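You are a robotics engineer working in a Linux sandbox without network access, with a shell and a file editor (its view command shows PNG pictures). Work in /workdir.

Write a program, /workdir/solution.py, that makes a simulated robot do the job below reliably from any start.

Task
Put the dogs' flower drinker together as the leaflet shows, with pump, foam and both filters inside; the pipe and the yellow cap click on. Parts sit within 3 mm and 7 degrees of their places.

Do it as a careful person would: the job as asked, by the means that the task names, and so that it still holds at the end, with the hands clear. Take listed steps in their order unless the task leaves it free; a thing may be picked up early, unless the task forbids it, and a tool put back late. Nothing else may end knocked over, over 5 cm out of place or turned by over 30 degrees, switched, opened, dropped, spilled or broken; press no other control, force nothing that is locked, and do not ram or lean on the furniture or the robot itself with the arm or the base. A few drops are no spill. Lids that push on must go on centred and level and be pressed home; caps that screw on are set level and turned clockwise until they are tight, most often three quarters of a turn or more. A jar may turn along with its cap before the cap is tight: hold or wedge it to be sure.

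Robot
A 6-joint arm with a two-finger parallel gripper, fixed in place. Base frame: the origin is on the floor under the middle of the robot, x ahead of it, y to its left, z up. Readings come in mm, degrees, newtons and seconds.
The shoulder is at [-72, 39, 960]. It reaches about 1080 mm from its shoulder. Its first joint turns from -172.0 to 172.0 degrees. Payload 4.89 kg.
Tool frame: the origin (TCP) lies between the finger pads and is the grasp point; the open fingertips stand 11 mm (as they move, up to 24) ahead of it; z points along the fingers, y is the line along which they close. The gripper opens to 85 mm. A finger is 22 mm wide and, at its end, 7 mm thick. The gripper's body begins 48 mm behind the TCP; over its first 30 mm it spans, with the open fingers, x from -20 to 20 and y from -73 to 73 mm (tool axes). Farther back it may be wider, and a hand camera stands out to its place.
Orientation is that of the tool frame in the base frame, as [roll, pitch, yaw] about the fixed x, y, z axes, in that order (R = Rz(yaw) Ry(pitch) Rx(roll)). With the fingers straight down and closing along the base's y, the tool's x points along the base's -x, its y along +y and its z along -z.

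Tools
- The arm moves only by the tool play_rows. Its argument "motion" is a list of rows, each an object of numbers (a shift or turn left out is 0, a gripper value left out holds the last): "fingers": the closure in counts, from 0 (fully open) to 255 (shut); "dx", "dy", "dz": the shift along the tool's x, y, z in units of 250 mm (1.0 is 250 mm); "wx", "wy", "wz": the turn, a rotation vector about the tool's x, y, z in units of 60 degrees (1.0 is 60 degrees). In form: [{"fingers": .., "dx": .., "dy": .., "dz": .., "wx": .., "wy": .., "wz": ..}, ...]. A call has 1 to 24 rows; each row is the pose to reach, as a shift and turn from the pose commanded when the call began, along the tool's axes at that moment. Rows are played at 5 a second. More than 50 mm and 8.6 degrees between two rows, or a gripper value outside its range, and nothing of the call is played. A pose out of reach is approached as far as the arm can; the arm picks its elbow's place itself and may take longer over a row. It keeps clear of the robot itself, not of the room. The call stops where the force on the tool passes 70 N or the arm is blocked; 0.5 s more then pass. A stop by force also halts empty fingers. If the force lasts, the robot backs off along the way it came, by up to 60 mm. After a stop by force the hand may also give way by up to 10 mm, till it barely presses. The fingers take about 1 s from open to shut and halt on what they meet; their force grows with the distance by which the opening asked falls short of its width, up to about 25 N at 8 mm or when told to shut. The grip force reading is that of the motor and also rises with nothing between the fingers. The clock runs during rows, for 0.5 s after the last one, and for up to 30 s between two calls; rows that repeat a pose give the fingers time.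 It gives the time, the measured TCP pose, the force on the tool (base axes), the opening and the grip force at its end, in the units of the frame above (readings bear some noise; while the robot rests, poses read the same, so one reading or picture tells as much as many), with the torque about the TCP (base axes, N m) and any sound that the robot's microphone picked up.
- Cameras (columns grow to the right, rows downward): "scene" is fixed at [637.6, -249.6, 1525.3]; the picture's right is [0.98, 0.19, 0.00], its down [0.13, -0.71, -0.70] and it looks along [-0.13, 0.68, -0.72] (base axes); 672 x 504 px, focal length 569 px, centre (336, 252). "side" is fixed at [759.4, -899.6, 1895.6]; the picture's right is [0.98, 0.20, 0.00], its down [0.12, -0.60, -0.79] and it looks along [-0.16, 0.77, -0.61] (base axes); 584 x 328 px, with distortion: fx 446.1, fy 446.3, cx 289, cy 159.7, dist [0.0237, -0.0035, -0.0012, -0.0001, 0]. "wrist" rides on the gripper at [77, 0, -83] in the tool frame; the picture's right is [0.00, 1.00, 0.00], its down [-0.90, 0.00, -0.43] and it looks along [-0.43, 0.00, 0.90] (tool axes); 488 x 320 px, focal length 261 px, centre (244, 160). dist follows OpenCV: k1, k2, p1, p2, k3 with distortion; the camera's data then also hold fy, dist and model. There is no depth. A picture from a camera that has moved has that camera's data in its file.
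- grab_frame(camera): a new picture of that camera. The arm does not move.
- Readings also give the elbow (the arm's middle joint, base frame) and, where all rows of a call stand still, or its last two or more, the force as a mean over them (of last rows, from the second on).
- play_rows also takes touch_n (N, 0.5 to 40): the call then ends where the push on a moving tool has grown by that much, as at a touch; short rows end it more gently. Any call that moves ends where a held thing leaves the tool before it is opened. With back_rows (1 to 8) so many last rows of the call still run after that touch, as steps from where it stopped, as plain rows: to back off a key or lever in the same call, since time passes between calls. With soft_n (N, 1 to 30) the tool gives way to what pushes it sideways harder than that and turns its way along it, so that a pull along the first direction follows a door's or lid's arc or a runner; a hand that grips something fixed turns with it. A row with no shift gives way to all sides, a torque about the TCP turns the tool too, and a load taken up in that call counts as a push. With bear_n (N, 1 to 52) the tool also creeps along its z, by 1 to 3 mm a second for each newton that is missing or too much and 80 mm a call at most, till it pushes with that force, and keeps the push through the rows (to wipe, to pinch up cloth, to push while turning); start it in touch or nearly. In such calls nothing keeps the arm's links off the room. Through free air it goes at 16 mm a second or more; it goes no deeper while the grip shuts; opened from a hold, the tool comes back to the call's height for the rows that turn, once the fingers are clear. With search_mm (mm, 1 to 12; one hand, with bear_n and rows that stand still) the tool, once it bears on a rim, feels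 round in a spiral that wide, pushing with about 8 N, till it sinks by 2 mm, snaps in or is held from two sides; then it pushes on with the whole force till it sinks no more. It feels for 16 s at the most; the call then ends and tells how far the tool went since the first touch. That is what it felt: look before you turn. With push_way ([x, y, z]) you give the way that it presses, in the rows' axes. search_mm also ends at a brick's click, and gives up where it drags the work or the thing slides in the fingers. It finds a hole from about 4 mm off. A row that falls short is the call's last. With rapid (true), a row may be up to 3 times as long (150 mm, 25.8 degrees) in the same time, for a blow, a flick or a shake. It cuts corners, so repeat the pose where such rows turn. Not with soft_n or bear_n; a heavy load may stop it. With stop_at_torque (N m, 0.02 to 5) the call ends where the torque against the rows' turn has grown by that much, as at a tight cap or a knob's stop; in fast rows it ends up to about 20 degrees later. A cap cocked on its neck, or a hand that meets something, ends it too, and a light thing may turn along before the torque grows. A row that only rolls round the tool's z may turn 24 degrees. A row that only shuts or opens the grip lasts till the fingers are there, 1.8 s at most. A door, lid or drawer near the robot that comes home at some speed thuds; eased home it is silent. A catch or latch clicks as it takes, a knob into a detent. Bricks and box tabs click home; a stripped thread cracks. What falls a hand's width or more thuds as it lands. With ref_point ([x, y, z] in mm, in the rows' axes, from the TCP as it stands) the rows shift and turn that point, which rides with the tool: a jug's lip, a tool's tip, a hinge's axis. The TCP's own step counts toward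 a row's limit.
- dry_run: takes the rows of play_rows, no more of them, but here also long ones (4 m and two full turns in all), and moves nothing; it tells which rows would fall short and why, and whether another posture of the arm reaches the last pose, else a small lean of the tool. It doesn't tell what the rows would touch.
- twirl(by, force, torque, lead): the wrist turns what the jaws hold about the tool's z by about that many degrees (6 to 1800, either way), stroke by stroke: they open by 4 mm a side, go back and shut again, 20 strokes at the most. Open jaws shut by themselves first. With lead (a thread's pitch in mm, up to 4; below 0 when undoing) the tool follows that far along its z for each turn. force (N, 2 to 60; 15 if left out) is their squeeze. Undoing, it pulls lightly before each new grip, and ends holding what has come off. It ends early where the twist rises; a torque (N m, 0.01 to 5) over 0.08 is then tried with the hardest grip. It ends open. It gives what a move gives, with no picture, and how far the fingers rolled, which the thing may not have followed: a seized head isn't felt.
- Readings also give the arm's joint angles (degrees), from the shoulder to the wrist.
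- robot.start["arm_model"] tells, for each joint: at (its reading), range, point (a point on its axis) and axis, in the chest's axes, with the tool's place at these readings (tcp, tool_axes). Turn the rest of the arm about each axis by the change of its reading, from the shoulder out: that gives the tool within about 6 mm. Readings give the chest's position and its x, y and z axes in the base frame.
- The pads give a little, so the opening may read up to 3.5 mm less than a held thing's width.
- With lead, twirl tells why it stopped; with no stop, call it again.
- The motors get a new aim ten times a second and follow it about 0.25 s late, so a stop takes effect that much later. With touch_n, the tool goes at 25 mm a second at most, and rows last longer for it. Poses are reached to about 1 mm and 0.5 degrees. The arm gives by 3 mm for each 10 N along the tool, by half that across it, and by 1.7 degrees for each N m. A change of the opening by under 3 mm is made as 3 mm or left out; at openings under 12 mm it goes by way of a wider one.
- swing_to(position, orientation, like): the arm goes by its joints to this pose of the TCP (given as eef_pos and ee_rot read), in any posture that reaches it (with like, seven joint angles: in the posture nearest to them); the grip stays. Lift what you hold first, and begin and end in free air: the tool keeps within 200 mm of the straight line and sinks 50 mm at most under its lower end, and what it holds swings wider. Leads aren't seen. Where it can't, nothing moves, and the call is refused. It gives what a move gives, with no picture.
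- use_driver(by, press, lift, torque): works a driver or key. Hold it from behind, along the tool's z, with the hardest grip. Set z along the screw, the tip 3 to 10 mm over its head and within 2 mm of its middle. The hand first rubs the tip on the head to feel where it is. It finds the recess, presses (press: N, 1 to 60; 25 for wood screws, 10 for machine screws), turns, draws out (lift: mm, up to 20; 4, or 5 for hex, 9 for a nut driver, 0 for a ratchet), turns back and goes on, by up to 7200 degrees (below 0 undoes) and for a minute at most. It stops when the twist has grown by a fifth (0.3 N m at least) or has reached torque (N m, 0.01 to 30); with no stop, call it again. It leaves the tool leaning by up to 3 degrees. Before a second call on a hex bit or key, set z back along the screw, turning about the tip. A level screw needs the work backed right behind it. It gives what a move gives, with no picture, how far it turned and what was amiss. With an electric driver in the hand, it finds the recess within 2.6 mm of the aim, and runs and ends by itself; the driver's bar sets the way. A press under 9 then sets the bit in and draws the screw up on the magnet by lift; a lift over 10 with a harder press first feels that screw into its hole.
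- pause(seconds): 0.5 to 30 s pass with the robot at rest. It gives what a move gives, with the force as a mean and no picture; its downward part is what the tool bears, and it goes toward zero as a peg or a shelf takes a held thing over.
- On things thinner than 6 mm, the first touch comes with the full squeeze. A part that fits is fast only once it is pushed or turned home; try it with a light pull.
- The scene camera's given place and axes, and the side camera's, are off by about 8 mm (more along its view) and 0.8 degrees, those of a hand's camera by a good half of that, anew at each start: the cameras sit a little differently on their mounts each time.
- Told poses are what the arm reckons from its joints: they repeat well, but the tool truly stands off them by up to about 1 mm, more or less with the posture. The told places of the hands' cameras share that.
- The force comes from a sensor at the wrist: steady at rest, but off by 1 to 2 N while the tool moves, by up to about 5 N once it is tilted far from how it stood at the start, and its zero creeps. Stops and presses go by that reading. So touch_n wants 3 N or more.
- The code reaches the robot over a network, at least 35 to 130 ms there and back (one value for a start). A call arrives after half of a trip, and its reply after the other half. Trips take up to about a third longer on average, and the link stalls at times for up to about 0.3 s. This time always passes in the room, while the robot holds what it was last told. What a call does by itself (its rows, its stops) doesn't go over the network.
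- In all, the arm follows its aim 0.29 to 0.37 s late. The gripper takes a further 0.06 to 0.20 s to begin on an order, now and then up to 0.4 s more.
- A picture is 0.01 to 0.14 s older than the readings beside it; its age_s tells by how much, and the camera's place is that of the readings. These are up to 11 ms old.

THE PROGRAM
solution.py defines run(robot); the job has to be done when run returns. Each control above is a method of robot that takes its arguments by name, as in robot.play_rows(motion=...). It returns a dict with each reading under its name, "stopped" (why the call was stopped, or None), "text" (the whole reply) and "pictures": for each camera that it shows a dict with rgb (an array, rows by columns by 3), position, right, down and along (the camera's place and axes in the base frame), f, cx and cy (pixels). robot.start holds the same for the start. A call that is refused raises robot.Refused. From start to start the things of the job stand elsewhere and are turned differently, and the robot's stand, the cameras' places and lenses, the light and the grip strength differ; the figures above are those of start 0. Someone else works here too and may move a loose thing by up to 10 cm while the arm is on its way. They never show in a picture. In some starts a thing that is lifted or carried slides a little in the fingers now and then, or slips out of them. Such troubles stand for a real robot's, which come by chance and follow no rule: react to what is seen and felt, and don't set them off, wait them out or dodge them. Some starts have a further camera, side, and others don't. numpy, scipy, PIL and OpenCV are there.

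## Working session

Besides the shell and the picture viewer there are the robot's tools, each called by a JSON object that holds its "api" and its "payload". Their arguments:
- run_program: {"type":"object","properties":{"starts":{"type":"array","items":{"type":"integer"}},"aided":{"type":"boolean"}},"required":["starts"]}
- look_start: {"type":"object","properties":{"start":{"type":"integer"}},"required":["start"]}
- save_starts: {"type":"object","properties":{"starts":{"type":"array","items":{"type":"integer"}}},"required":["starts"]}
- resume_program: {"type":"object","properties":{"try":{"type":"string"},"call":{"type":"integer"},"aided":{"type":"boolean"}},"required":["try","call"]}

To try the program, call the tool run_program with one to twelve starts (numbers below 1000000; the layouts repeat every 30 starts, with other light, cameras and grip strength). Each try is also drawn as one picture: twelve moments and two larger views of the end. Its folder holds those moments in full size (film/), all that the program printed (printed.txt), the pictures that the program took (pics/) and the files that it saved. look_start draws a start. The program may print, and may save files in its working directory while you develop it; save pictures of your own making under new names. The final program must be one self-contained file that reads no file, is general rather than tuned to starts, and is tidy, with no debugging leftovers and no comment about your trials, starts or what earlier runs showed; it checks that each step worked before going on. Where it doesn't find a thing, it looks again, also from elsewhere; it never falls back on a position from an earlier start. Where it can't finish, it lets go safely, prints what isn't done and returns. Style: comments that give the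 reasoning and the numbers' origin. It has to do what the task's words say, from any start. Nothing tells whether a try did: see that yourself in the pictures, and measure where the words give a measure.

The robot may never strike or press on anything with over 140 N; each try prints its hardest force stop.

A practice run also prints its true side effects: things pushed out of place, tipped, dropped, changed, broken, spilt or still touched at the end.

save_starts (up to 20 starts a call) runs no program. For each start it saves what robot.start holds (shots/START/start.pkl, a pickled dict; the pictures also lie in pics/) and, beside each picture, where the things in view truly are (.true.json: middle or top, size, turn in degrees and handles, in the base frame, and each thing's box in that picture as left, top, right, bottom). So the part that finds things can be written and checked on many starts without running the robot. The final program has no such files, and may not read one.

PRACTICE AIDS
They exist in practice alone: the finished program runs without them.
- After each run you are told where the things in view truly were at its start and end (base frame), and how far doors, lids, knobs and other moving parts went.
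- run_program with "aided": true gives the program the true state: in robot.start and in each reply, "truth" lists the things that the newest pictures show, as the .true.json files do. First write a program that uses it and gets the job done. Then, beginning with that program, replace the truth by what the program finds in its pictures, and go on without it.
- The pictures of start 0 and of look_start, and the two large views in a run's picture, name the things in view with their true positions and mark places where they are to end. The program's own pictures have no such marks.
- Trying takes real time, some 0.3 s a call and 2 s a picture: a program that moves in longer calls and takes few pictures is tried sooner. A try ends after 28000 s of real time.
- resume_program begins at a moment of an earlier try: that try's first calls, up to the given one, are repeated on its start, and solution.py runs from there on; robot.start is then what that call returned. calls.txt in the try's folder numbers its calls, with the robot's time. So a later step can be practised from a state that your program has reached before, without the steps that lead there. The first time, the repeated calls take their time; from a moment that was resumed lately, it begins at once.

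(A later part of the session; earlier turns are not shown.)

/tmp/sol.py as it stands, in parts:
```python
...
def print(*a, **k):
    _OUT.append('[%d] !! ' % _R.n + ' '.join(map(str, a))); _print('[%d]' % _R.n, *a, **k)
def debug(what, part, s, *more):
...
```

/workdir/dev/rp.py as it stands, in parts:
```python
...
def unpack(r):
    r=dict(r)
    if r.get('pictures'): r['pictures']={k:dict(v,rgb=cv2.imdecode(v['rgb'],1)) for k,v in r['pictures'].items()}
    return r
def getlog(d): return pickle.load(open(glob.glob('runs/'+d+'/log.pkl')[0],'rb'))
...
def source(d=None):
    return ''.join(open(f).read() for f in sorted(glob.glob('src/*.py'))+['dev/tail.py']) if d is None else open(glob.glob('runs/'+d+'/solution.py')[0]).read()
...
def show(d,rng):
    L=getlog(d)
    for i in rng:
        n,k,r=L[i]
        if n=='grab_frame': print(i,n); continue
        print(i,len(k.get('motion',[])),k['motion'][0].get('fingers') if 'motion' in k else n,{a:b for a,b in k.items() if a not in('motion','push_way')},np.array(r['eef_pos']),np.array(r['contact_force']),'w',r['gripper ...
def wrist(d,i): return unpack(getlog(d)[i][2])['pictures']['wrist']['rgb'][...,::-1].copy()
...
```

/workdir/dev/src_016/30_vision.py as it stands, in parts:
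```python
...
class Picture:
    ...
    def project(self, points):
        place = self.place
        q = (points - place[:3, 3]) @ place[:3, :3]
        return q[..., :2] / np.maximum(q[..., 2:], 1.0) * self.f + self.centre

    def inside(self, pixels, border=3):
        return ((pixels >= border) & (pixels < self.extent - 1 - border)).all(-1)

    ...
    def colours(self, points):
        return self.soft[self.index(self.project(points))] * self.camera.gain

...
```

{"api": "run_program", "payload": {"starts": [5,6,13,14], "aided": true}}

```text
start 5: the program ran to its end; ended at 433 s after 197 calls; force stops 0; side effects: none; picture: runs/016_start5/film.png
truly, at the start (base frame, mm): drinker basin middle [552.0, 394.0, 771.0], turned 96.0 degrees; drinker pump middle [285.0, 604.0, 764.0], turned 38.0 degrees; filter foam middle [320.0, 558.0, 759.0], turned 117.0 degrees; filter pan middle [380.0, 689.0, 760.0], turned 150.0 degrees; charcoal filter middle [630.0, 230.0, 751.0], turned -73.0 degrees; charcoal filter middle [690.0, 181.0, 751.0], turned -175.0 degrees; drinking deck middle [797.0, 255.0, 755.0], turned -45.0 degrees; daisy ring middle [754.0, 121.0, 751.0], turned -114.0 degrees; riser pipe middle [376.0, 505.0, 753.0], turned 177.0 degrees; spout cap middle [677.0, 83.0, 752.0], turned 96.0 degrees; drinker parts tray middle [351.0, 612.0, 748.0], turned -48.0 degrees
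truly, at the end (base frame, mm): drinker basin middle [552.0, 394.0, 771.0], turned 96.0 degrees; drinker pump middle [553.0, 386.0, 768.0], turned 97.0 degrees; filter foam middle [557.0, 336.0, 763.0], turned 96.0 degrees; filter pan middle [552.0, 394.0, 810.0], turned 96.0 degrees; charcoal filter middle [546.0, 443.0, 806.0], turned -84.0 degrees; charcoal filter middle [557.0, 345.0, 806.0], turned -84.0 degrees; drinking deck middle [552.0, 394.0, 825.0], turned -85.0 degrees; daisy ring middle [552.0, 394.0, 843.0], turned -84.0 degrees; riser pipe middle [552.0, 394.0, 818.0], turned -116.0 degrees; spout cap middle [552.0, 394.0, 859.0], turned 96.0 degrees; drinker leaflet middle [783.0, 595.0, 873.0], turned -41.0 degrees; drinker parts tray middle [745.0, 201.0, 746.0], turned -45.0 degrees; drinker parts tray middle [351.0, 612.0, 748.0], turned -48.0 degrees
[197] The drinker is put together.
[197] cpu 28 calls 197

start 6: the program ran to its end; ended at 337 s after 186 calls; force stops 0; side effects: none; picture: runs/016_start6/film.png
truly, at the start (base frame, mm): drinker basin middle [613.0, 483.0, 771.0], turned -37.0 degrees; drinker pump middle [285.0, 622.0, 764.0], turned 67.0 degrees; filter foam middle [358.0, 540.0, 759.0], turned 50.0 degrees; filter pan middle [457.0, 680.0, 760.0], turned 122.0 degrees; charcoal filter middle [641.0, 270.0, 751.0], turned -80.0 degrees; charcoal filter middle [705.0, 219.0, 751.0], turned -53.0 degrees; drinking deck middle [858.0, 307.0, 755.0], turned -53.0 degrees; daisy ring middle [744.0, 143.0, 751.0], turned -115.0 degrees; riser pipe middle [416.0, 569.0, 753.0], turned 126.0 degrees; spout cap middle [743.0, 304.0, 752.0], turned -123.0 degrees
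truly, at the end (base frame, mm): drinker basin middle [613.0, 483.0, 771.0], turned -37.0 degrees; drinker pump middle [606.0, 488.0, 768.0], turned -35.0 degrees; filter foam middle [567.0, 517.0, 763.0], turned -36.0 degrees; filter pan middle [613.0, 483.0, 810.0], turned 143.0 degrees; charcoal filter middle [652.0, 453.0, 806.0], turned 143.0 degrees; charcoal filter middle [573.0, 514.0, 806.0], turned -37.0 degrees; drinking deck middle [613.0, 483.0, 825.0], turned -37.0 degrees; daisy ring middle [613.0, 483.0, 843.0], turned -81.0 degrees; riser pipe middle [613.0, 483.0, 818.0], turned -119.0 degrees; spout cap middle [613.0, 483.0, 859.0], turned -102.0 degrees; drinker leaflet middle [847.0, 648.0, 873.0], turned -43.0 degrees; drinker parts tray middle [414.0, 654.0, 748.0], turned -45.0 degrees; drinker parts tray middle [799.0, 261.0, 746.0], turned -53.0 degrees
[186] The drinker is put together.
[186] cpu 27 calls 186

start 13: the program ran to its end; ended at 572 s after 279 calls; force stops 0; side effects: none; picture: runs/016_start13/film.png
truly, at the start (base frame, mm): drinker basin middle [713.0, 461.0, 771.0], turned 36.0 degrees; drinker pump middle [355.0, 634.0, 764.0], turned -9.0 degrees; filter foam middle [441.0, 512.0, 759.0], turned -23.0 degrees; filter pan middle [498.0, 720.0, 760.0], turned 21.0 degrees; charcoal filter middle [857.0, 118.0, 751.0], turned -56.0 degrees; charcoal filter middle [786.0, 221.0, 751.0], turned -81.0 degrees; drinking deck middle [924.0, 318.0, 755.0], turned -43.0 degrees; daisy ring middle [896.0, 179.0, 751.0], turned -43.0 degrees; riser pipe middle [616.0, 623.0, 753.0], turned -155.0 degrees; spout cap middle [824.0, 278.0, 752.0], turned 10.0 degrees; drinker parts tray middle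 [479.0, 663.0, 748.0], turned -52.0 degrees
truly, at the end (base frame, mm): drinker basin middle [713.0, 461.0, 771.0], turned 36.0 degrees; drinker pump middle [706.0, 456.0, 768.0], turned 36.0 degrees; filter foam middle [667.0, 427.0, 763.0], turned 36.0 degrees; filter pan middle [713.0, 461.0, 810.0], turned 36.0 degrees; charcoal filter middle [673.0, 431.0, 806.0], turned 36.0 degrees; charcoal filter middle [751.0, 493.0, 814.0], turned -144.0 degrees; drinking deck middle [924.0, 318.0, 755.0], turned -43.0 degrees; daisy ring middle [896.0, 179.0, 751.0], turned -43.0 degrees; riser pipe middle [713.0, 460.0, 818.0], turned -155.0 degrees; spout cap middle [824.0, 278.0, 752.0], turned 10.0 degrees; drinker parts tray middle [873.0, 264.0, 746.0], turned -43.0 degrees; drinker parts tray middle [479.0, 663.0, 748.0], turned -52.0 degrees; drinker leaflet middle [895.0, 698.0, 873.0], turned -50.0 degrees
[103] Trying again: a move was stopped in row 11: the held thing left the tool; the commanded pose is now the measured one.
solution.py:1270: UserWarning: Gimbal lock detected. Setting third angle to zero since it is not possible to uniquely determine all angles.
  seats.sort(key=lambda seat: self.awkward(basin @ seat @ grasp.T))
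solution.py:1258: UserWarning: Gimbal lock detected. Setting third angle to zero since it is not possible to uniquely determine all angles.
  for grasp in sorted(self.grasps[part.shape], key=lambda g: g.cost + self.awkward(lying @ g.T)):
[112] Trying again: the filter has moved.
[161] Trying again: a move was stopped in row 3: the held thing left the tool; the commanded pose is now the measured one.
[178] Trying again: the filter has slipped out.
[194] Trying again: no grasp works where it lies.
[201] Trying again: the fingers missed the filter.
[210] Trying again: the fingers missed the filter.
[219] Trying again: the fingers missed the filter.
[229] Trying again: the fingers missed the filter.
[239] Trying again: the fingers missed the filter.
[249] Trying again: the fingers missed the filter.
[259] Trying again: the fingers missed the filter.
[268] Trying again: the fingers missed the filter.
[277] Trying again: the fingers missed the filter.
[279] Giving up: the filter could not be fitted. Not fitted: filter, deck, daisy, cap.
[279] cpu 109 calls 279

start 14: the program ran to its end; ended at 388 s after 191 calls; force stops 0; side effects: none; picture: runs/016_start14/film.png
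truly, at the start (base frame, mm): drinker basin middle [590.0, 353.0, 771.0], turned 44.0 degrees; drinker pump middle [355.0, 462.0, 764.0], turned 138.0 degrees; filter foam middle [287.0, 536.0, 759.0], turned 134.0 degrees; filter pan middle [423.0, 653.0, 760.0], turned -48.0 degrees; charcoal filter middle [651.0, 203.0, 751.0], turned -27.0 degrees; charcoal filter middle [697.0, 142.0, 751.0], turned -40.0 degrees; drinking deck middle [826.0, 262.0, 755.0], turned -40.0 degrees; daisy ring middle [808.0, 122.0, 751.0], turned -40.0 degrees; riser pipe middle [388.0, 517.0, 753.0], turned -17.0 degrees; spout cap middle [772.0, 74.0, 752.0], turned 178.0 degrees; drinker parts tray middle [379.0, 613.0, 748.0], turned -48.0 degrees
truly, at the end (base frame, mm): drinker basin middle [590.0, 353.0, 771.0], turned 44.0 degrees; drinker pump middle [585.0, 347.0, 768.0], turned 44.0 degrees; filter foam middle [549.0, 313.0, 763.0], turned 44.0 degrees; filter pan middle [590.0, 353.0, 810.0], turned -136.0 degrees; charcoal filter middle [626.0, 387.0, 806.0], turned 44.0 degrees; charcoal filter middle [554.0, 319.0, 806.0], turned 44.0 degrees; drinking deck middle [589.0, 353.0, 825.0], turned 44.0 degrees; daisy ring middle [589.0, 353.0, 843.0], turned -49.0 degrees; riser pipe middle [590.0, 353.0, 818.0], turned -138.0 degrees; spout cap middle [590.0, 353.0, 859.0], turned -159.0 degrees; drinker parts tray middle [778.0, 204.0, 746.0], turned -40.0 degrees; drinker leaflet middle [848.0, 585.0, 873.0], turned -56.0 degrees; drinker parts tray middle [379.0, 613.0, 748.0], turned -48.0 degrees
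[191] The drinker is put together.
[191] cpu 28 calls 191
```

```bash
cd /workdir && sed -n '/\[9[0-9]\]/,$p' runs/016_start13/debug.txt | cut -c1-230 | head -90
```

```text
[93] seated pan m0.98 s0.98 c1.25 v0.93 at [712.2 460.5 810.1] err [-0.8 -0.5  0.1] tilt 0/0 [ 0.1  0.2  0.1  0.1 -0.1 -0.1]
[95] close filter m0.90 s0.90 c1.39 v1.00 at [855.9 116.9 751.6] err [-1.1 -1.1  0.6] tilt 0/1
[97] settle filter m0.87 s0.87 c1.43 v1.00 at [855.6 117.4 750.4] err [-1.4 -0.6 -0.6] tilt 0/0 free 0.90 [-0.1  0.2 -0.9  1.3  0.6  0. ] True
[100] grip filter 50.0 [-55.5  -0.    0. ] [-0.9  0.9 -0.6] 10
[103] >> stopped in row 11: the held thing left the tool; the command | None
[103] !! Trying again: a move was stopped in row 11: the held thing left the tool; the commanded pose is now the measured one.
[106] search filter m0.86 s0.86 c1.43 v0.89 at [792.1 220.9 767.4] err [ 6.1 -0.1 16.4] tilt 0/89
[108] examine above filter m0.89 s1.00 c1.35 v0.67 at [785.9 220.1 749.1] err [-0.1 -0.9 -1.9] tilt 0/9
[110] examine filter m0.64 s0.64 c1.12 v1.00 at [786.4 207.7 765.8] err [  0.4 -13.3  14.8] tilt 0/87
[112] settle filter m0.31 s0.45 c0.68 v0.93 at [786.2 207.9 763.1] err [  0.2 -13.1  12.1] tilt 0/90 free 0.55 [-0.7  0.   0.  -0.  -2.4  1.3] True
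[112] !! Trying again: the filter has moved.
[114] close filter m0.62 s0.62 c1.43 v0.80 at [782.  209.2 765.8] err [ -4.  -11.8  14.8] tilt 0/91
[117] examine above filter m0.71 s0.71 c1.19 v0.90 at [789.  221.1 767.1] err [ 3.   0.1 16.1] tilt 0/109
[119] examine filter m0.41 s0.41 c1.04 v0.90 at [788.9 221.1 769.2] err [ 2.9  0.1 18.2] tilt 0/108
[121] search filter m0.81 s0.81 c1.43 v1.00 at [760.3 375.3 811.4] err [ 10.3 148.3  51.4] tilt 32/68
[123] examine above filter m0.53 s0.53 c1.04 v1.00 at [740.4 366.9 812.2] err [ -9.6 139.9  52.2] tilt 32/33
[125] examine filter m0.35 s0.50 c0.70 v1.00 at [743.5 348.2 806.4] err [ -6.5 121.2  46.4] tilt 32/84
[125] search filter m0.80 s0.80 c1.43 v1.00 at [771.  399.3 778.8] err [ 21.  172.3  18.8] tilt 32/68
[128] examine above filter m0.50 s0.50 c1.43 v0.91 at [759.7 385.6 779.2] err [  9.7 158.6  19.2] tilt 32/22
[131] examine filter m0.36 s0.37 c0.98 v0.89 at [762.5 391.1 793.5] err [ 12.5 164.1  33.5] tilt 32/72
[133] search filter m0.71 s0.71 c1.43 v1.00 at [736.6 220.2 768.4] err [-13.4  -6.8   8.4] tilt 32/88
[135] examine above filter m0.92 s0.92 c1.43 v1.00 at [735.5 222.2 773.8] err [-14.5  -4.8  13.8] tilt 32/91
[137] examine filter m0.90 s0.90 c1.40 v1.00 at [749.4 226.3 760.2] err [-0.6 -0.7  0.2] tilt 32/30
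[139] settle filter m0.81 s0.81 c1.02 v1.00 at [748.8 226.4 759.3] err [-1.2 -0.6 -0.7] tilt 32/31 free 0.85 [  3.6  -0.    9.8  -0.4 -30.9  -0. ] False
[142] grip filter 50.0 [ 8.2 30.9 -0.4] [-0.2  0.4 -0.5] 0
[146] held slid filter m0.94 s0.94 c1.39 v0.82 at [670.  431.3 882.2] err [-1.   0.3 -0.8] tilt 2/0 [ 0.4  1.3  2.6  0.2 -0.5 -0.1]
[146] held firm filter m0.80 s0.80 c1.39 v0.83 at [669.1 430.8 883.8] err [-1.9 -0.2  0.8] tilt 2/0 [ 1.3  1.5  1.  -0.   0.1 -0.1]
[146] follow pan m0.70 s1.00 c1.40 v0.52 at [711.9 461.1 809.9] err [-1.1  0.1 -0.1] tilt 0/0 [ 0.2  0.8  0.  -0.  -0.  -0.1] False
[148] down filter [ 0.   0.6  1.2 -0.1 -0.   0. ] 4.7 
[153] follow pan m0.96 s0.96 c1.07 v0.76 at [712.3 461.  809.9] err [-0.7 -0.  -0.1] tilt 0/0 [ 0.3 -0.3 -0.   0.  -0.  -0. ] False
[153] seated filter m0.87 s0.87 c1.42 v1.00 at [672.2 431.7 806.5] err [ 0.2 -0.3  0.5] tilt 0/2 [ 0.8 -0.   0.1  0.1 -2.  -0.1]
[155] close filter m0.97 s0.97 c1.38 v1.00 at [784.8 220.4 750.6] err [-1.2 -0.6 -0.4] tilt 0/1
[157] settle filter m0.95 s0.95 c1.03 v1.00 at [784.7 220.9 750.4] err [-1.3 -0.1 -0.6] tilt 0/0 free 0.95 [-0.  -0.   0.5 -0.4  0.   0. ] True
[160] grip filter 50.0 [99.1 -0.   0. ] [-0.1  0.   0. ] 0
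[161] >> stopped in row 3: the held thing left the tool; the commande | None
[161] !! Trying again: a move was stopped in row 3: the held thing left the tool; the commanded pose is now the measured one.
[163] search filter m1.00 s1.00 c1.36 v1.00 at [794.4 220.8 749.9] err [-0.6 -0.2 -1.1] tilt 0/0
[165] examine above filter m0.95 s0.95 c1.41 v1.00 at [794.7 220.5 751. ] err [-0.3 -0.5 -0. ] tilt 0/1
[167] examine filter m0.99 s0.99 c1.21 v1.00 at [794.7 220.2 751.4] err [-0.3 -0.8  0.4] tilt 0/2
[169] settle filter m0.94 s0.94 c1.08 v1.00 at [794.6 220.9 750.4] err [-0.4 -0.1 -0.6] tilt 0/0 free 0.97 [ 0.3  0.   1.1  0.  -2.6  0. ] True
[172] grip filter 50.0 [95.3 -0.   0. ] [-0.3 -0.5 -0.4] 0
[176] held slid filter m0.94 s0.94 c1.43 v0.82 at [752.  491.5 884.3] err [-0.  -0.5 -0.7] tilt 0/0 [ 0.8  1.2 -0.3 -0.1  0.1 -0.2]
[176] held firm filter m0.93 s0.93 c1.43 v0.83 at [752.1 491.6 884.1] err [ 0.1 -0.4 -0.9] tilt 0/0 [ 0.6  1.2 -0.1 -0.  -0.  -0. ]
[176] follow pan m0.73 s0.99 c1.11 v0.56 at [712.  460.2 809.9] err [-1.  -0.8 -0.1] tilt 0/0 [-0.7 -0.5  0.   0.  -0.   0. ] False
[178] >> stopped in row 8: the held thing left the tool; the commande | None
[178] down filter [ -0.4   0.  -25.7   0.1  -0.1  -0.1] 0.7 
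[178] !! Trying again: the filter has slipped out.
[182] search filter m0.80 s0.80 c1.43 v1.00 at [806.6 410.9 763.2] err [ 55.6 -83.1 -50.8] tilt 20/86
[184] examine above filter m0.43 s0.46 c0.93 v1.00 at [784.8 387.1 762.6] err [  33.8 -106.9  -51.4] tilt 20/86
[184] search filter m0.61 s0.67 c1.43 v0.68 at [811.9 436.7 768.1] err [ 60.9 -57.3 -45.9] tilt 20/90
[186] examine above filter m0.60 s0.89 c1.43 v0.51 at [814.6 456.7 762.4] err [ 63.6 -37.3 -51.6] tilt 20/71
[188] examine filter m0.49 s0.66 c0.73 v0.81 at [799.1 445.4 783.3] err [ 48.1 -48.6 -30.7] tilt 20/81
[190] search filter m1.00 s1.00 c1.43 v1.00 at [670.5 430.1 819. ] err [-1.5 -1.9 13. ] tilt 0/7
[192] examine above filter m1.00 s1.00 c1.41 v1.00 at [671.4 430.7 816.7] err [-0.6 -1.3 10.7] tilt 0/3
[194] examine filter m0.91 s0.91 c1.42 v1.00 at [671.4 430.3 810.3] err [-0.6 -1.7  4.3] tilt 0/1
[194] !! Trying again: no grasp works where it lies.
[196] close filter m1.00 s1.00 c1.39 v1.00 at [671.2 430.7 816.5] err [-0.8 -1.3 10.5] tilt 0/2
[198] settle filter m0.98 s0.98 c1.38 v0.86 at [669.4 429.6 814.9] err [-2.6 -2.4  8.9] tilt 0/3 free 0.89 [-0.3 -0.1 68.5 -0.8  2.8 -0. ] False
[201] grip filter 39.2 [35.8 -2.8 -0.8] [ 0.8  0.1 -0.5] 10
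[201] !! Trying again: the fingers missed the filter.
[205] close filter m1.00 s1.00 c1.41 v1.00 at [671.3 430.7 816.6] err [-0.7 -1.3 10.6] tilt 0/2
[207] settle filter m0.96 s0.96 c1.36 v0.86 at [669.4 429.6 815. ] err [-2.6 -2.4  9. ] tilt 0/2 free 0.87 [-0.3 -0.1 68.6 -1.   2.3 -0. ] False
[210] grip filter 39.2 [35.8 -2.3 -1. ] [-0.   0.6 -0. ] 13
[210] !! Trying again: the fingers missed the filter.
[214] close filter m1.00 s1.00 c1.39 v1.00 at [671.4 430.8 817. ] err [-0.6 -1.2 11. ] tilt 0/2
[216] settle filter m0.59 s0.59 c1.07 v0.95 at [671.6 431.1 817. ] err [-0.4 -0.9 11. ] tilt 0/2 free 0.81 [-0.2 -0.2 70.6 -1.6  1.7  0. ] False
[219] grip filter 39.2 [35.7  8.3 -1.6] [-0.1  0.1 -0.1] 10
[219] !! Trying again: the fingers missed the filter.
[223] close filter m1.00 s1.00 c1.39 v1.00 at [671.5 430.8 817.3] err [-0.5 -1.2 11.3] tilt 0/3
[226] settle filter m0.88 s0.88 c1.27 v0.86 at [673.4 433.3 815.1] err [1.4 1.3 9.1] tilt 0/6 free 0.69 [-0.2 -0.7 68.7 -6.   1.7  0. ] False
[229] grip filter 39.6 [-143.9    1.7    6. ] [0.2 0.3 0.6] 10
[229] !! Trying again: the fingers missed the filter.
[234] close filter m1.00 s1.00 c1.43 v0.95 at [672.4 430.1 817.7] err [-0.6 -0.9 11.7] tilt 0/7
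[236] settle filter m0.83 s0.83 c1.31 v0.90 at [670.4 429.3 815.5] err [-2.6 -1.7  9.5] tilt 0/10 free 0.77 [-0.3 -1.2 69.2 -9.9  2.6  0. ] False
[239] grip filter 40.0 [36.3 -2.5 -9.9] [0.1 0.5 2. ] 16
[239] !! Trying again: the fingers missed the filter.
[243] close filter m0.97 s0.97 c1.29 v0.98 at [672.5 430.  817.8] err [-0.5 -1.  11.8] tilt 0/7
[246] settle filter m0.85 s0.85 c1.36 v0.86 at [674.3 433.2 815.1] err [1.3 2.2 9.1] tilt 0/6 free 0.80 [ 0.2 -0.7 68.8 -5.6 -1.9  0. ] False
[249] grip filter 39.6 [-142.7   -1.9    5.6] [-0.1 -0.2  0.3] 13
[249] !! Trying again: the fingers missed the filter.
[254] close filter m0.99 s0.99 c1.43 v1.00 at [672.4 430.5 817.8] err [-0.6 -0.5 11.8] tilt 0/6
[256] settle filter m0.91 s0.91 c1.30 v0.88 at [669.2 429.  816.6] err [-3.8 -2.  10.6] tilt 0/7 free 0.74 [ 0.  -0.9 70.2 -7.5 -0.3 -0. ] False
[259] grip filter 39.2 [36.1  0.3 -7.5] [-0.1  0.2 -0. ] 19
[259] !! Trying again: the fingers missed the filter.
[263] close filter m1.00 s1.00 c1.38 v0.95 at [672.1 430.4 818.2] err [-0.9 -0.6 12.2] tilt 0/6
[265] settle filter m0.86 s0.86 c1.41 v0.88 at [669.9 429.6 816.5] err [-3.1 -1.4 10.5] tilt 0/8 free 0.80 [ 0.  -0.9 70.2 -7.6 -0.2 -0. ] False
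[268] grip filter 39.2 [34.6 -9.7 -7.7] [ 0.1  0.7 -0.1] 20
[268] !! Trying again: the fingers missed the filter.
[272] close filter m0.97 s0.97 c1.39 v1.00 at [672.  430.4 818.1] err [-1.  -0.6 12.1] tilt 0/6
[274] settle filter m0.65 s0.65 c1.06 v0.97 at [671.6 430.6 818. ] err [-1.4 -0.4 12. ] tilt 0/6 free 0.87 [-0.1 -0.7 71.7 -5.5  0.4 -0. ] False
```

View /workdir/runs/016_start13/film.png

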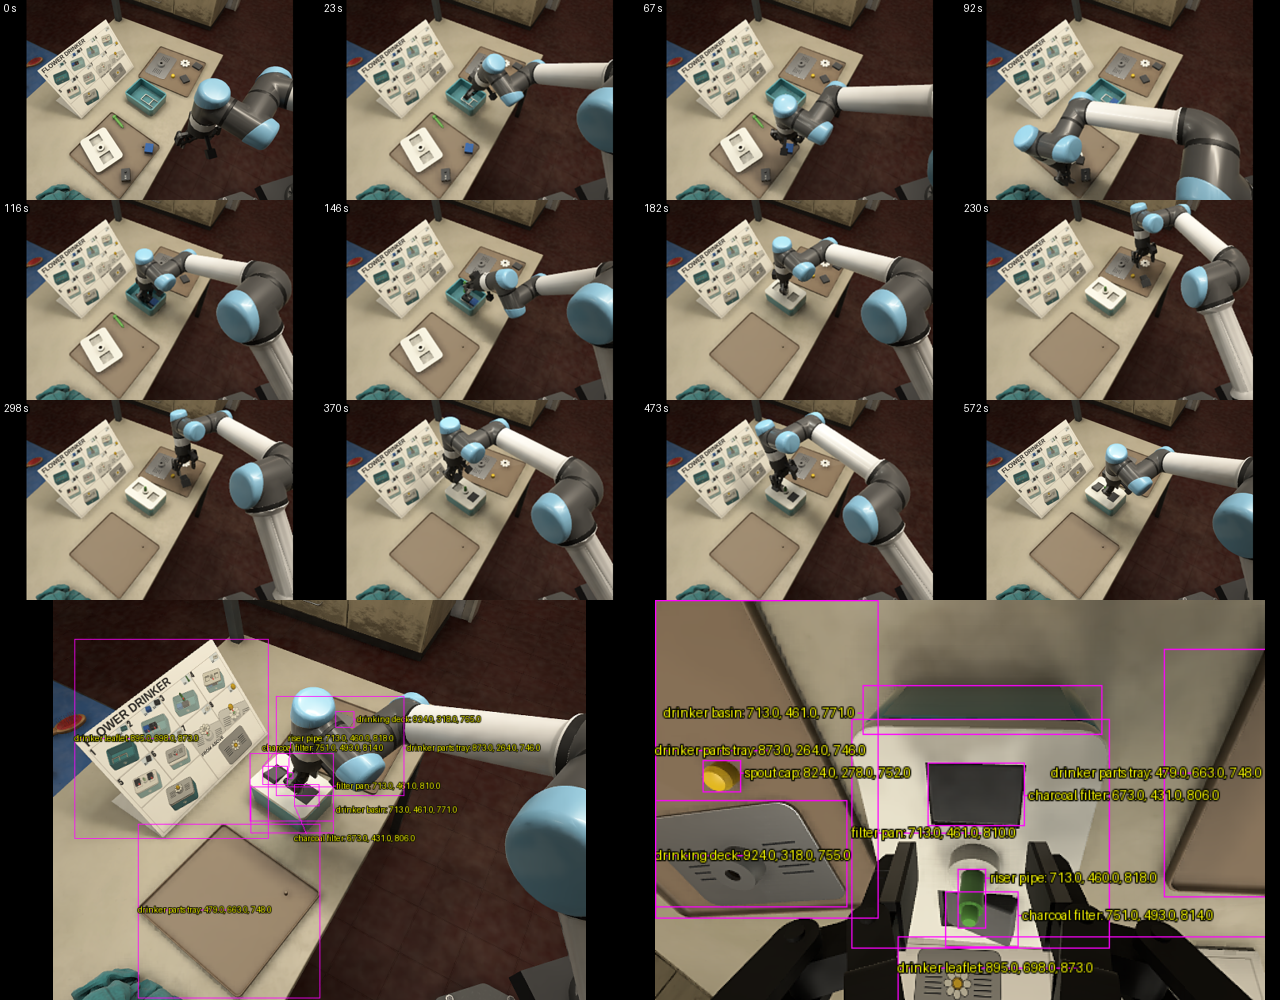

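```bash
cd /workdir && export OMP_NUM_THREADS=1 && cat > /tmp/t.py <<'E'
import sys; sys.path[:0]=['dev']
from rp import *
d='016_start13'
show(d,[100,101,102,103,160,161,177,178,179,180])
ims=[wrist(d,i) for i in (106,108,110,121,123,133,135,137,182,184,190,194)]
cv2.imwrite('v/a.png',np.vstack([np.hstack(ims[i:i+3]) for i in range(0,12,3)]))
E
rm -f v/a.png; python3 /tmp/t.py; cat dev/mont.py
```

```text
100 2 136.25730994152048 {} [854.7 118.3 772.9] [-0.4  0.4  1.1] w 50.0 g 28.9 t 201.0  
101 3 None {} [855.4 117.9 797.6] [-0.3  0.1 -0.6] w 50.0 g 28.8 t 202.3  
102 1 None {} [855.2 117.9 805.9] [-0.4 -0.4 -0.3] w 50.0 g 28.6 t 203.3  
103 19 None {} [752.7 290.8 817.9] [ 0.1 -0.6  0. ] w 39.6 g 0.0 t 205.9 stopped in row 11: the held thing left the tool; the command 
160 2 136.25730994152048 {} [784.6 220.9 770.5] [1.  0.2 1.6] w 50.0 g 27.6 t 343.2  
161 3 None {} [784.4 220.8 795.2] [ 0.1  0.  -0.2] w 40.0 g 0.0 t 344.4 stopped in row 3: the held thing left the tool; the commande 
177 1 None {} [753.2 488.6 896.8] [0.2 0.3 0.7] w 50.0 g 29.6 t 371.5  
178 14 None {'touch_n': 6} [753.5 489.4 860.7] [-0.7 -0.2  0.7] w 39.2 g 0.1 t 373.6 stopped in row 8: the held thing left the tool; the commande 
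179 2 115.20467836257308 {} [753.4 489.4 860.7] [-0.6 -0.2  0.6] w 46.3 g 0.0 t 374.9  
180 4 None {} [753.4 489.5 900.9] [-0.1  0.2  0. ] w 46.3 g 0.1 t 376.4  
import sys,cv2,numpy as np
def mont(files,out,cols=3,scale=1.0,crop=None,label=True):
    ims=[]
    for f in files:
        im=cv2.imread(f) if isinstance(f,str) else f
        if crop: im=im[crop[1]:crop[3],crop[0]:crop[2]]
        im=cv2.resize(im,None,fx=scale,fy=scale,interpolation=cv2.INTER_CUBIC)
        if label and isinstance(f,str): cv2.putText(im,f.split('/')[-1][:-4],(4,16),0,.5,(0,255,255),1)
        ims.append(im)
    H=max(i.shape[0] for i in ims); W=max(i.shape[1] for i in ims)
    ims=[cv2.copyMakeBorder(i,0,H-i.shape[0],0,W-i.shape[1],0) for i in ims]
    while len(ims)%cols: ims.append(np.zeros_like(ims[0]))
    cv2.imwrite(out,np.vstack([np.hstack(ims[i:i+cols]) for i in range(0,len(ims),cols)]))
```

View /workdir/v/a.png

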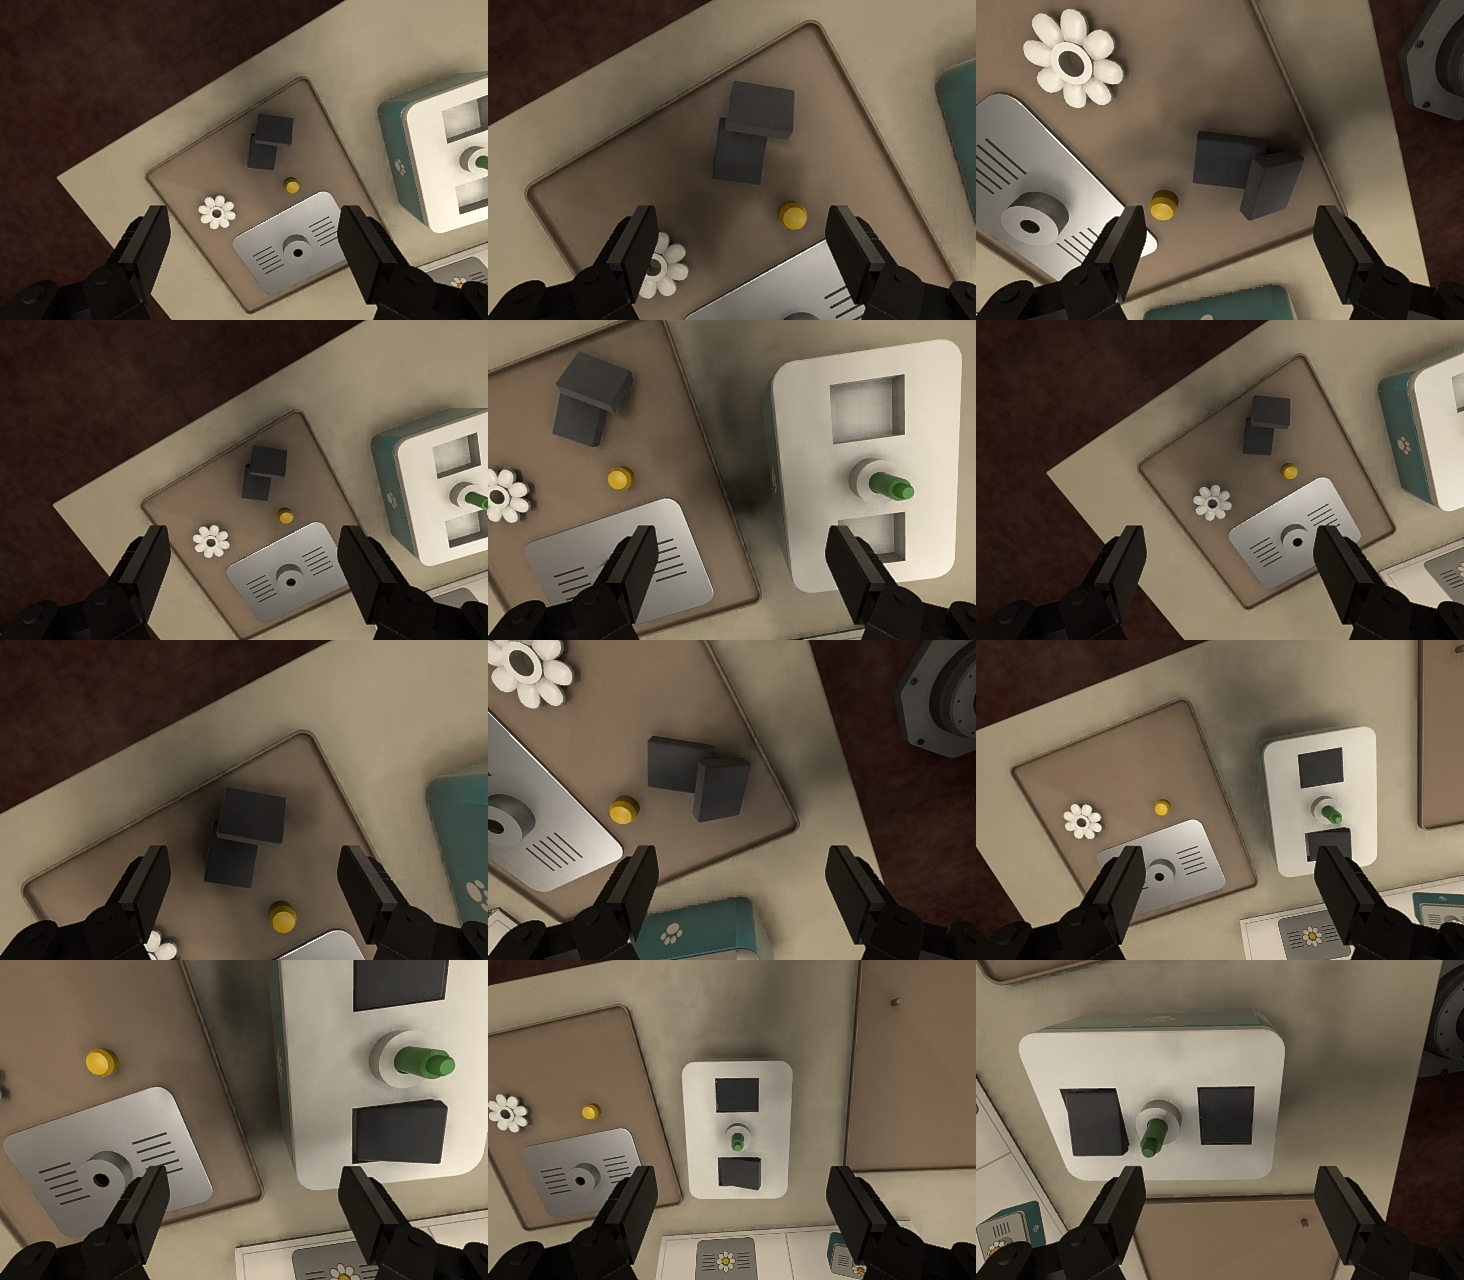

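```bash
cd /workdir && export OMP_NUM_THREADS=1 && python3 - <<'E'
import glob,re
for f in sorted(glob.glob('runs/01[246]*/debug.txt')):
    out=[]
    for l in open(f):
        if 'held slid' in l:
            v=[float(x) for x in re.findall(r'\[([^\]]*)\]',l)[-1].split()]
            if abs(v[0])>2 or abs(v[2])>2 or abs(v[4])>2 or abs(v[5])>2: out.append((l.split()[3],v))
        if 'left the tool' in l and '>>' in l: out.append('DROP '+l[:30])
    print(f.split('/')[1],out)
E
grep -h "grip " runs/016_start13/debug.txt | head -8; sed -n 1,200p runs/016_start13/debug.txt | grep held | head -12 | cut -c1-200
```

```text
012_start16 [('pan', [-0.1, 0.4, 3.7, -0.1, 0.2, -5.8]), ('filter', [0.4, 0.2, -0.3, -0.2, -6.0, -0.2]), ('deck', [-0.6, 0.9, 4.4, -0.3, 0.2, -0.1])]
012_start29 []
012_start3 []
014_start10 [('pipe', [1.6, -1.1, -2.7, 0.2, -1.1, -0.0]), ('pan', [-0.7, -0.0, 5.0, -0.6, 0.3, 0.3]), ('deck', [1.0, 0.3, 4.0, 0.1, -0.0, 0.0])]
014_start11 [('foam', [2.2, 1.3, -2.1, 0.1, 0.4, -0.3])]
014_start12 [('pipe', [2.5, -1.3, -1.5, -0.2, -0.4, 0.4])]
014_start13 [('pipe', [2.9, 0.7, -0.9, -0.4, -1.8, 0.2]), 'DROP [100] >> stopped in row 13: th']
014_start14 [('foam', [0.4, 0.5, 2.7, 0.5, -0.6, 0.0])]
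014_start15 []
014_start3 []
014_start4 ['DROP [25] >> stopped in row 4: the ', ('pump', [0.4, 1.2, -2.1, -0.1, -0.1, -0.0]), ('pipe', [2.8, -0.1, -1.8, 0.5, -1.1, -0.5])]
014_start5 [('foam', [-0.3, 1.2, -3.1, 0.3, -3.8, -0.3]), ('pipe', [3.3, 0.5, -0.6, -0.3, -0.2, 0.2]), ('filter', [-2.2, 1.0, 3.4, -0.0, 2.5, 0.2]), ('daisy', [0.1, 0.7, -1.5, 1.0, -0.4, -2.6])]
014_start6 [('foam', [-0.8, 0.2, 2.1, 0.1, -0.1, 0.0])]
014_start7 [('foam', [0.1, 0.7, -3.3, 0.4, -3.7, 0.1]), ('pipe', [1.5, 0.4, -0.0, -0.7, -3.8, 0.7]), ('pipe', [0.2, 0.6, 0.3, -0.0, -2.2, -0.1])]
014_start9 [('filter', [-0.6, 0.3, 0.0, -0.1, -2.1, -0.1])]
016_start13 [('pipe', [2.9, 1.4, -1.3, 0.1, -0.2, -0.3]), 'DROP [103] >> stopped in row 11: th', ('filter', [0.4, 1.3, 2.6, 0.2, -0.5, -0.1]), 'DROP [161] >> stopped in row 3: the', 'DROP [178] >> stopped in row 8: the']
016_start14 [('foam', [0.4, -0.2, -2.1, 0.3, -0.6, -0.0]), ('pipe', [1.9, 0.6, 1.6, 0.4, -2.8, -0.5]), ('pan', [2.3, 1.2, 3.8, -0.9, -0.9, -0.1])]
016_start5 [('pump', [-0.7, 0.7, 3.2, 0.2, -0.5, 0.1]), ('pipe', [3.2, 0.7, -0.5, -0.0, -0.4, -0.1])]
016_start6 [('pump', [2.4, 0.2, -1.3, -0.0, -0.1, -0.2])]
[24] grip foam 28.8 [-22.4   0.    0. ] [0.2 0.4 0.3] 0
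[42] grip pump 36.0 [-8.6  0.  -0. ] [ 0.4 -0.1 -0.2] 0
[61] grip pipe 13.6 [-156.2  -48.2   -0. ] [-0.  -0.6 -0.2] 0.0
[82] grip pan 32.1 [51.3  0.  -0. ] [ 0.   0.1 -0.3] 0
[100] grip filter 50.0 [-55.5  -0.    0. ] [-0.9  0.9 -0.6] 10
[142] grip filter 50.0 [ 8.2 30.9 -0.4] [-0.2  0.4 -0.5] 0
[160] grip filter 50.0 [99.1 -0.   0. ] [-0.1  0.   0. ] 0
[172] grip filter 50.0 [95.3 -0.   0. ] [-0.3 -0.5 -0.4] 0
[28] held slid foam m0.91 s0.91 c1.13 v0.85 at [665.2 426.3 837.9] err [-0.8 -0.7  0.9] tilt 0/0 [ 0.3  1.4 -2.   0.1 -0.   0. ]
[28] held firm foam m0.80 s0.80 c1.39 v0.85 at [666.1 426.9 836.7] err [ 0.1 -0.1 -0.3] tilt 0/0 [-0.8  1.4 -0.7 -0.  -0.2  0. ]
[46] held slid pump m0.82 s0.89 c0.91 v0.75 at [705.7 456.7 837.8] err [-1.3 -0.3 -4.2] tilt 0/0 [-0.2  0.6 -1.8  0.1  0.  -0. ]
[46] held firm pump m0.81 s0.87 c0.94 v0.74 at [706.3 457.2 837. ] err [-0.7  0.2 -5. ] tilt 0/0 [-0.9  0.6 -0.9  0.  -0.1 -0. ]
[66] held slid pipe m0.94 s0.94 c1.15 v0.83 at [709.4 459.2 859.8] err [-2.6 -1.8 -0.2] tilt 1/1 [ 2.9  1.4 -1.3  0.1 -0.2 -0.3]
[66] held firm pipe m0.88 s0.88 c1.19 v0.83 at [710.4 460.  859.7] err [-1.6 -1.  -0.3] tilt 1/0 [ 1.9  1.5 -0.3  0.1  0.1 -0.1]
[86] held slid pan m0.83 s0.97 c1.14 v0.64 at [711.3 461.2 894.6] err [-0.7  0.2  0.6] tilt 0/0 [-0.2  1.3 -0.4  0.2 -0.2 -0.1]
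[86] held firm pan m0.83 s0.98 c1.14 v0.64 at [711.3 461.2 894.5] err [-0.7  0.2  0.5] tilt 0/0 [-0.2  1.3 -0.4  0.1 -0.1 -0.1]
[103] >> stopped in row 11: the held thing left the tool; the command | None
[103] !! Trying again: a move was stopped in row 11: the held thing left the tool; the commanded pose is now the measured one.
[146] held slid filter m0.94 s0.94 c1.39 v0.82 at [670.  431.3 882.2] err [-1.   0.3 -0.8] tilt 2/0 [ 0.4  1.3  2.6  0.2 -0.5 -0.1]
[146] held firm filter m0.80 s0.80 c1.39 v0.83 at [669.1 430.8 883.8] err [-1.9 -0.2  0.8] tilt 2/0 [ 1.3  1.5  1.  -0.   0.1 -0.1]
```

```bash
cd /workdir && export OMP_NUM_THREADS=1 && cat > /tmp/t.py <<'E'
import sys; sys.path[:0]=['dev']
from rp import *
import os
g={'__name__':'sol'}; exec(source(),g)
P,Cam=g['Picture'],g['Camera']
for d in sorted(glob.glob('runs/01[46]*')):
    d=d[5:]
    try: L=getlog(d)
    except Exception: continue
    F=[];Pm=[];Tb=[];rel=[]
    cam=Cam(); done=False
    for i,(n,k,r) in enumerate(L):
        if n!='grab_frame' or 'wrist' not in r['pictures'] or not r.get('truth'): continue
        r=unpack(r); p=P(r['pictures']['wrist'],cam)
        tool=g['pose'](r['eef_pos'],*r['ee_rot'][::-1]) if 'eef_pos' in r else None
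        if not done:
            b=[t for t in r['truth'] if t['name']=='drinker basin'][0]
            ring=g['apply'](g['pose'](np.array(b['centre'])-(0,0,31),b['yaw']) if 'yaw' in b else g['pose'](np.array(b['centre'])-(0,0,31)),g['arc'](130,0)[:,:3])
            tone=np.log(p.colours(ring)+6); cam.gain*=np.exp((0.01,0,-0.13)-np.median(tone-tone[:,1:2],0)); lev=np.percentile(p.colours(ring)[:,1],[10,50,90]); done=True
        for t in r['truth']:
            if t['name'] in('charcoal filter','drinker pump'):
                c=np.array(t['centre'],float)+((0,0,6) if 'filter' in t['name'] else (0,0,11))
                if 'pump' in t['name'] and i>60: continue
                pts=c+np.array([g['towards'](a)*13 for a in range(0,360,45)])
                px=p.project(pts)
                if not p.inside(px).all() or px[:,1].max()>190 or (i>150): continue
                col=np.median(p.colours(pts),0); (F if 'filter' in t['name'] else Pm).append(col); rel.append(col[1]/np.percentile(p.soft[...,1],75))
    def st(A):
        if not A: return '-'
        A=np.array(A); l=np.log(A+6); return 'n%d g %s r-b %s'%(len(A),np.percentile(A[:,1],[0,50,90,100]).round(),np.array2string(np.percentile(l[:,0]-l[:,2],[0,50,100]),precision=2))
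    print(d,'table',lev.round(),'| F',st(F),'| P',st(Pm),'| rel',np.array2string(np.percentile(rel,[50,90,100]),precision=2) if rel else '')
E
python3 /tmp/t.py; python3 -c "
import sys; sys.path[:0]=['dev']
from rp import *
L=getlog('016_start13'); print(L[190][2]['truth'][:3])"
```

```text
014_start10 table [101. 143. 186.] | F n20 g [ 33.  49. 158. 211.] r-b [-0.03 -0.01  0.01] | P n9 g [ 31.  52.  99. 115.] r-b [-0.05 -0.01  0.01] | rel [0.43 0.84 1.15]
014_start11 table [129. 200. 232.] | F n19 g [ 37.  69. 103. 173.] r-b [-0.11 -0.01  0.03] | P n8 g [35. 59. 83. 87.] r-b [-0.09 -0.05  0.02] | rel [0.36 0.54 0.87]
014_start12 table [ 87. 125. 143.] | F n22 g [ 30.  61.  86. 132.] r-b [-0.04 -0.02  0.01] | P n5 g [24. 42. 84. 92.] r-b [-0.04 -0.04 -0.03] | rel [0.44 0.7  0.98]
014_start13 table [125. 154. 180.] | F n26 g [29. 49. 67. 68.] r-b [-0.03 -0.01  0.01] | P n5 g [25. 43. 58. 63.] r-b [-0.05 -0.02 -0.  ] | rel [0.42 0.46 0.58]
014_start14 table [121. 146. 161.] | F n13 g [49. 68. 74. 88.] r-b [-0.04 -0.    0.01] | P n6 g [48. 52. 91. 93.] r-b [-0.1  -0.08  0.02] | rel [0.43 0.61 0.79]
014_start15 table [ 91. 146. 163.] | F n11 g [53. 72. 76. 79.] r-b [-0.03 -0.02 -0.01] | P n1 g [53. 53. 53. 53.] r-b [-0.02 -0.02 -0.02] | rel [0.47 0.51 0.52]
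014_start3 table [103. 145. 186.] | F n12 g [39. 48. 84. 87.] r-b [-0.1  -0.04  0.03] | P n5 g [44. 64. 69. 71.] r-b [-0.05 -0.03 -0.03] | rel [0.32 0.51 0.54]
014_start4 table [ 99. 130. 147.] | F n13 g [30. 51. 68. 68.] r-b [-0.03 -0.02  0.  ] | P n7 g [26. 41. 51. 57.] r-b [-0.07 -0.04 -0.01] | rel [0.33 0.48 0.53]
014_start5 table [135. 152. 179.] | F n25 g [ 40.  66. 163. 225.] r-b [-0.08 -0.01  0.04] | P n6 g [35. 67. 77. 82.] r-b [-0.09 -0.07 -0.04] | rel [0.46 0.96 1.42]
014_start6 table [ 83. 143. 162.] | F n11 g [45. 61. 71. 71.] r-b [-0.02 -0.01  0.  ] | P n1 g [27. 27. 27. 27.] r-b [0.03 0.03 0.03] | rel [0.43 0.46 0.47]
014_start7 table [104. 133. 149.] | F n5 g [44. 57. 69. 71.] r-b [-0.04 -0.01  0.  ] | P n6 g [30. 48. 64. 70.] r-b [-0.07 -0.06 -0.04] | rel [0.44 0.56 0.57]
014_start9 table [103. 124. 158.] | F n16 g [ 27.  43.  75. 158.] r-b [-0.08 -0.02  0.01] | P n5 g [24. 42. 51. 56.] r-b [-0.07 -0.05 -0.04] | rel [0.31 0.56 1.05]
016_start13 table [125. 154. 180.] | F n27 g [27. 41. 63. 90.] r-b [-0.04 -0.02  0.05] | P n5 g [26. 42. 61. 66.] r-b [-0.04 -0.02  0.02] | rel [0.36 0.57 0.64]
016_start14 table [111. 131. 146.] | F n25 g [ 31.  60.  75. 143.] r-b [-0.06 -0.    0.01] | P n7 g [31. 48. 89. 95.] r-b [-0.08 -0.05  0.01] | rel [0.43 0.56 0.85]
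016_start5 table [122. 139. 163.] | F n24 g [ 38.  63.  79. 208.] r-b [-0.07 -0.02  0.02] | P n5 g [36. 65. 76. 77.] r-b [-0.08 -0.07 -0.04] | rel [0.45 0.55 1.37]
016_start6 table [ 93. 143. 162.] | F n24 g [ 35.  55. 197. 207.] r-b [-0.05 -0.01  0.05] | P n5 g [26. 54. 56. 57.] r-b [-0.02 -0.01  0.02] | rel [0.44 1.1  1.4 ]
[{'name': 'drinker basin', 'centre': [713.0, 461.0, 771.0], 'size': [180.0, 130.0, 62.0], 'yaw': 36.0, 'tilt': 0, 'foot_top_z': [740.0, 802.0]}, {'name': 'drinker pump', 'centre': [706.0, 455.0, 768.0], 'size': [48.0, 36.0, 40.0], 'yaw': 36.0, 'tilt': 0, 'foot_top_z': [748.0, 788.0]}, {'name': 'filter foam', 'centre': [667.0, 427.0, 763.0], 'size': [40.0, 36.0, 30.0], 'yaw': 36.0, 'tilt': 0, 'foot_top_z': [748.0, 778.0]}]
```

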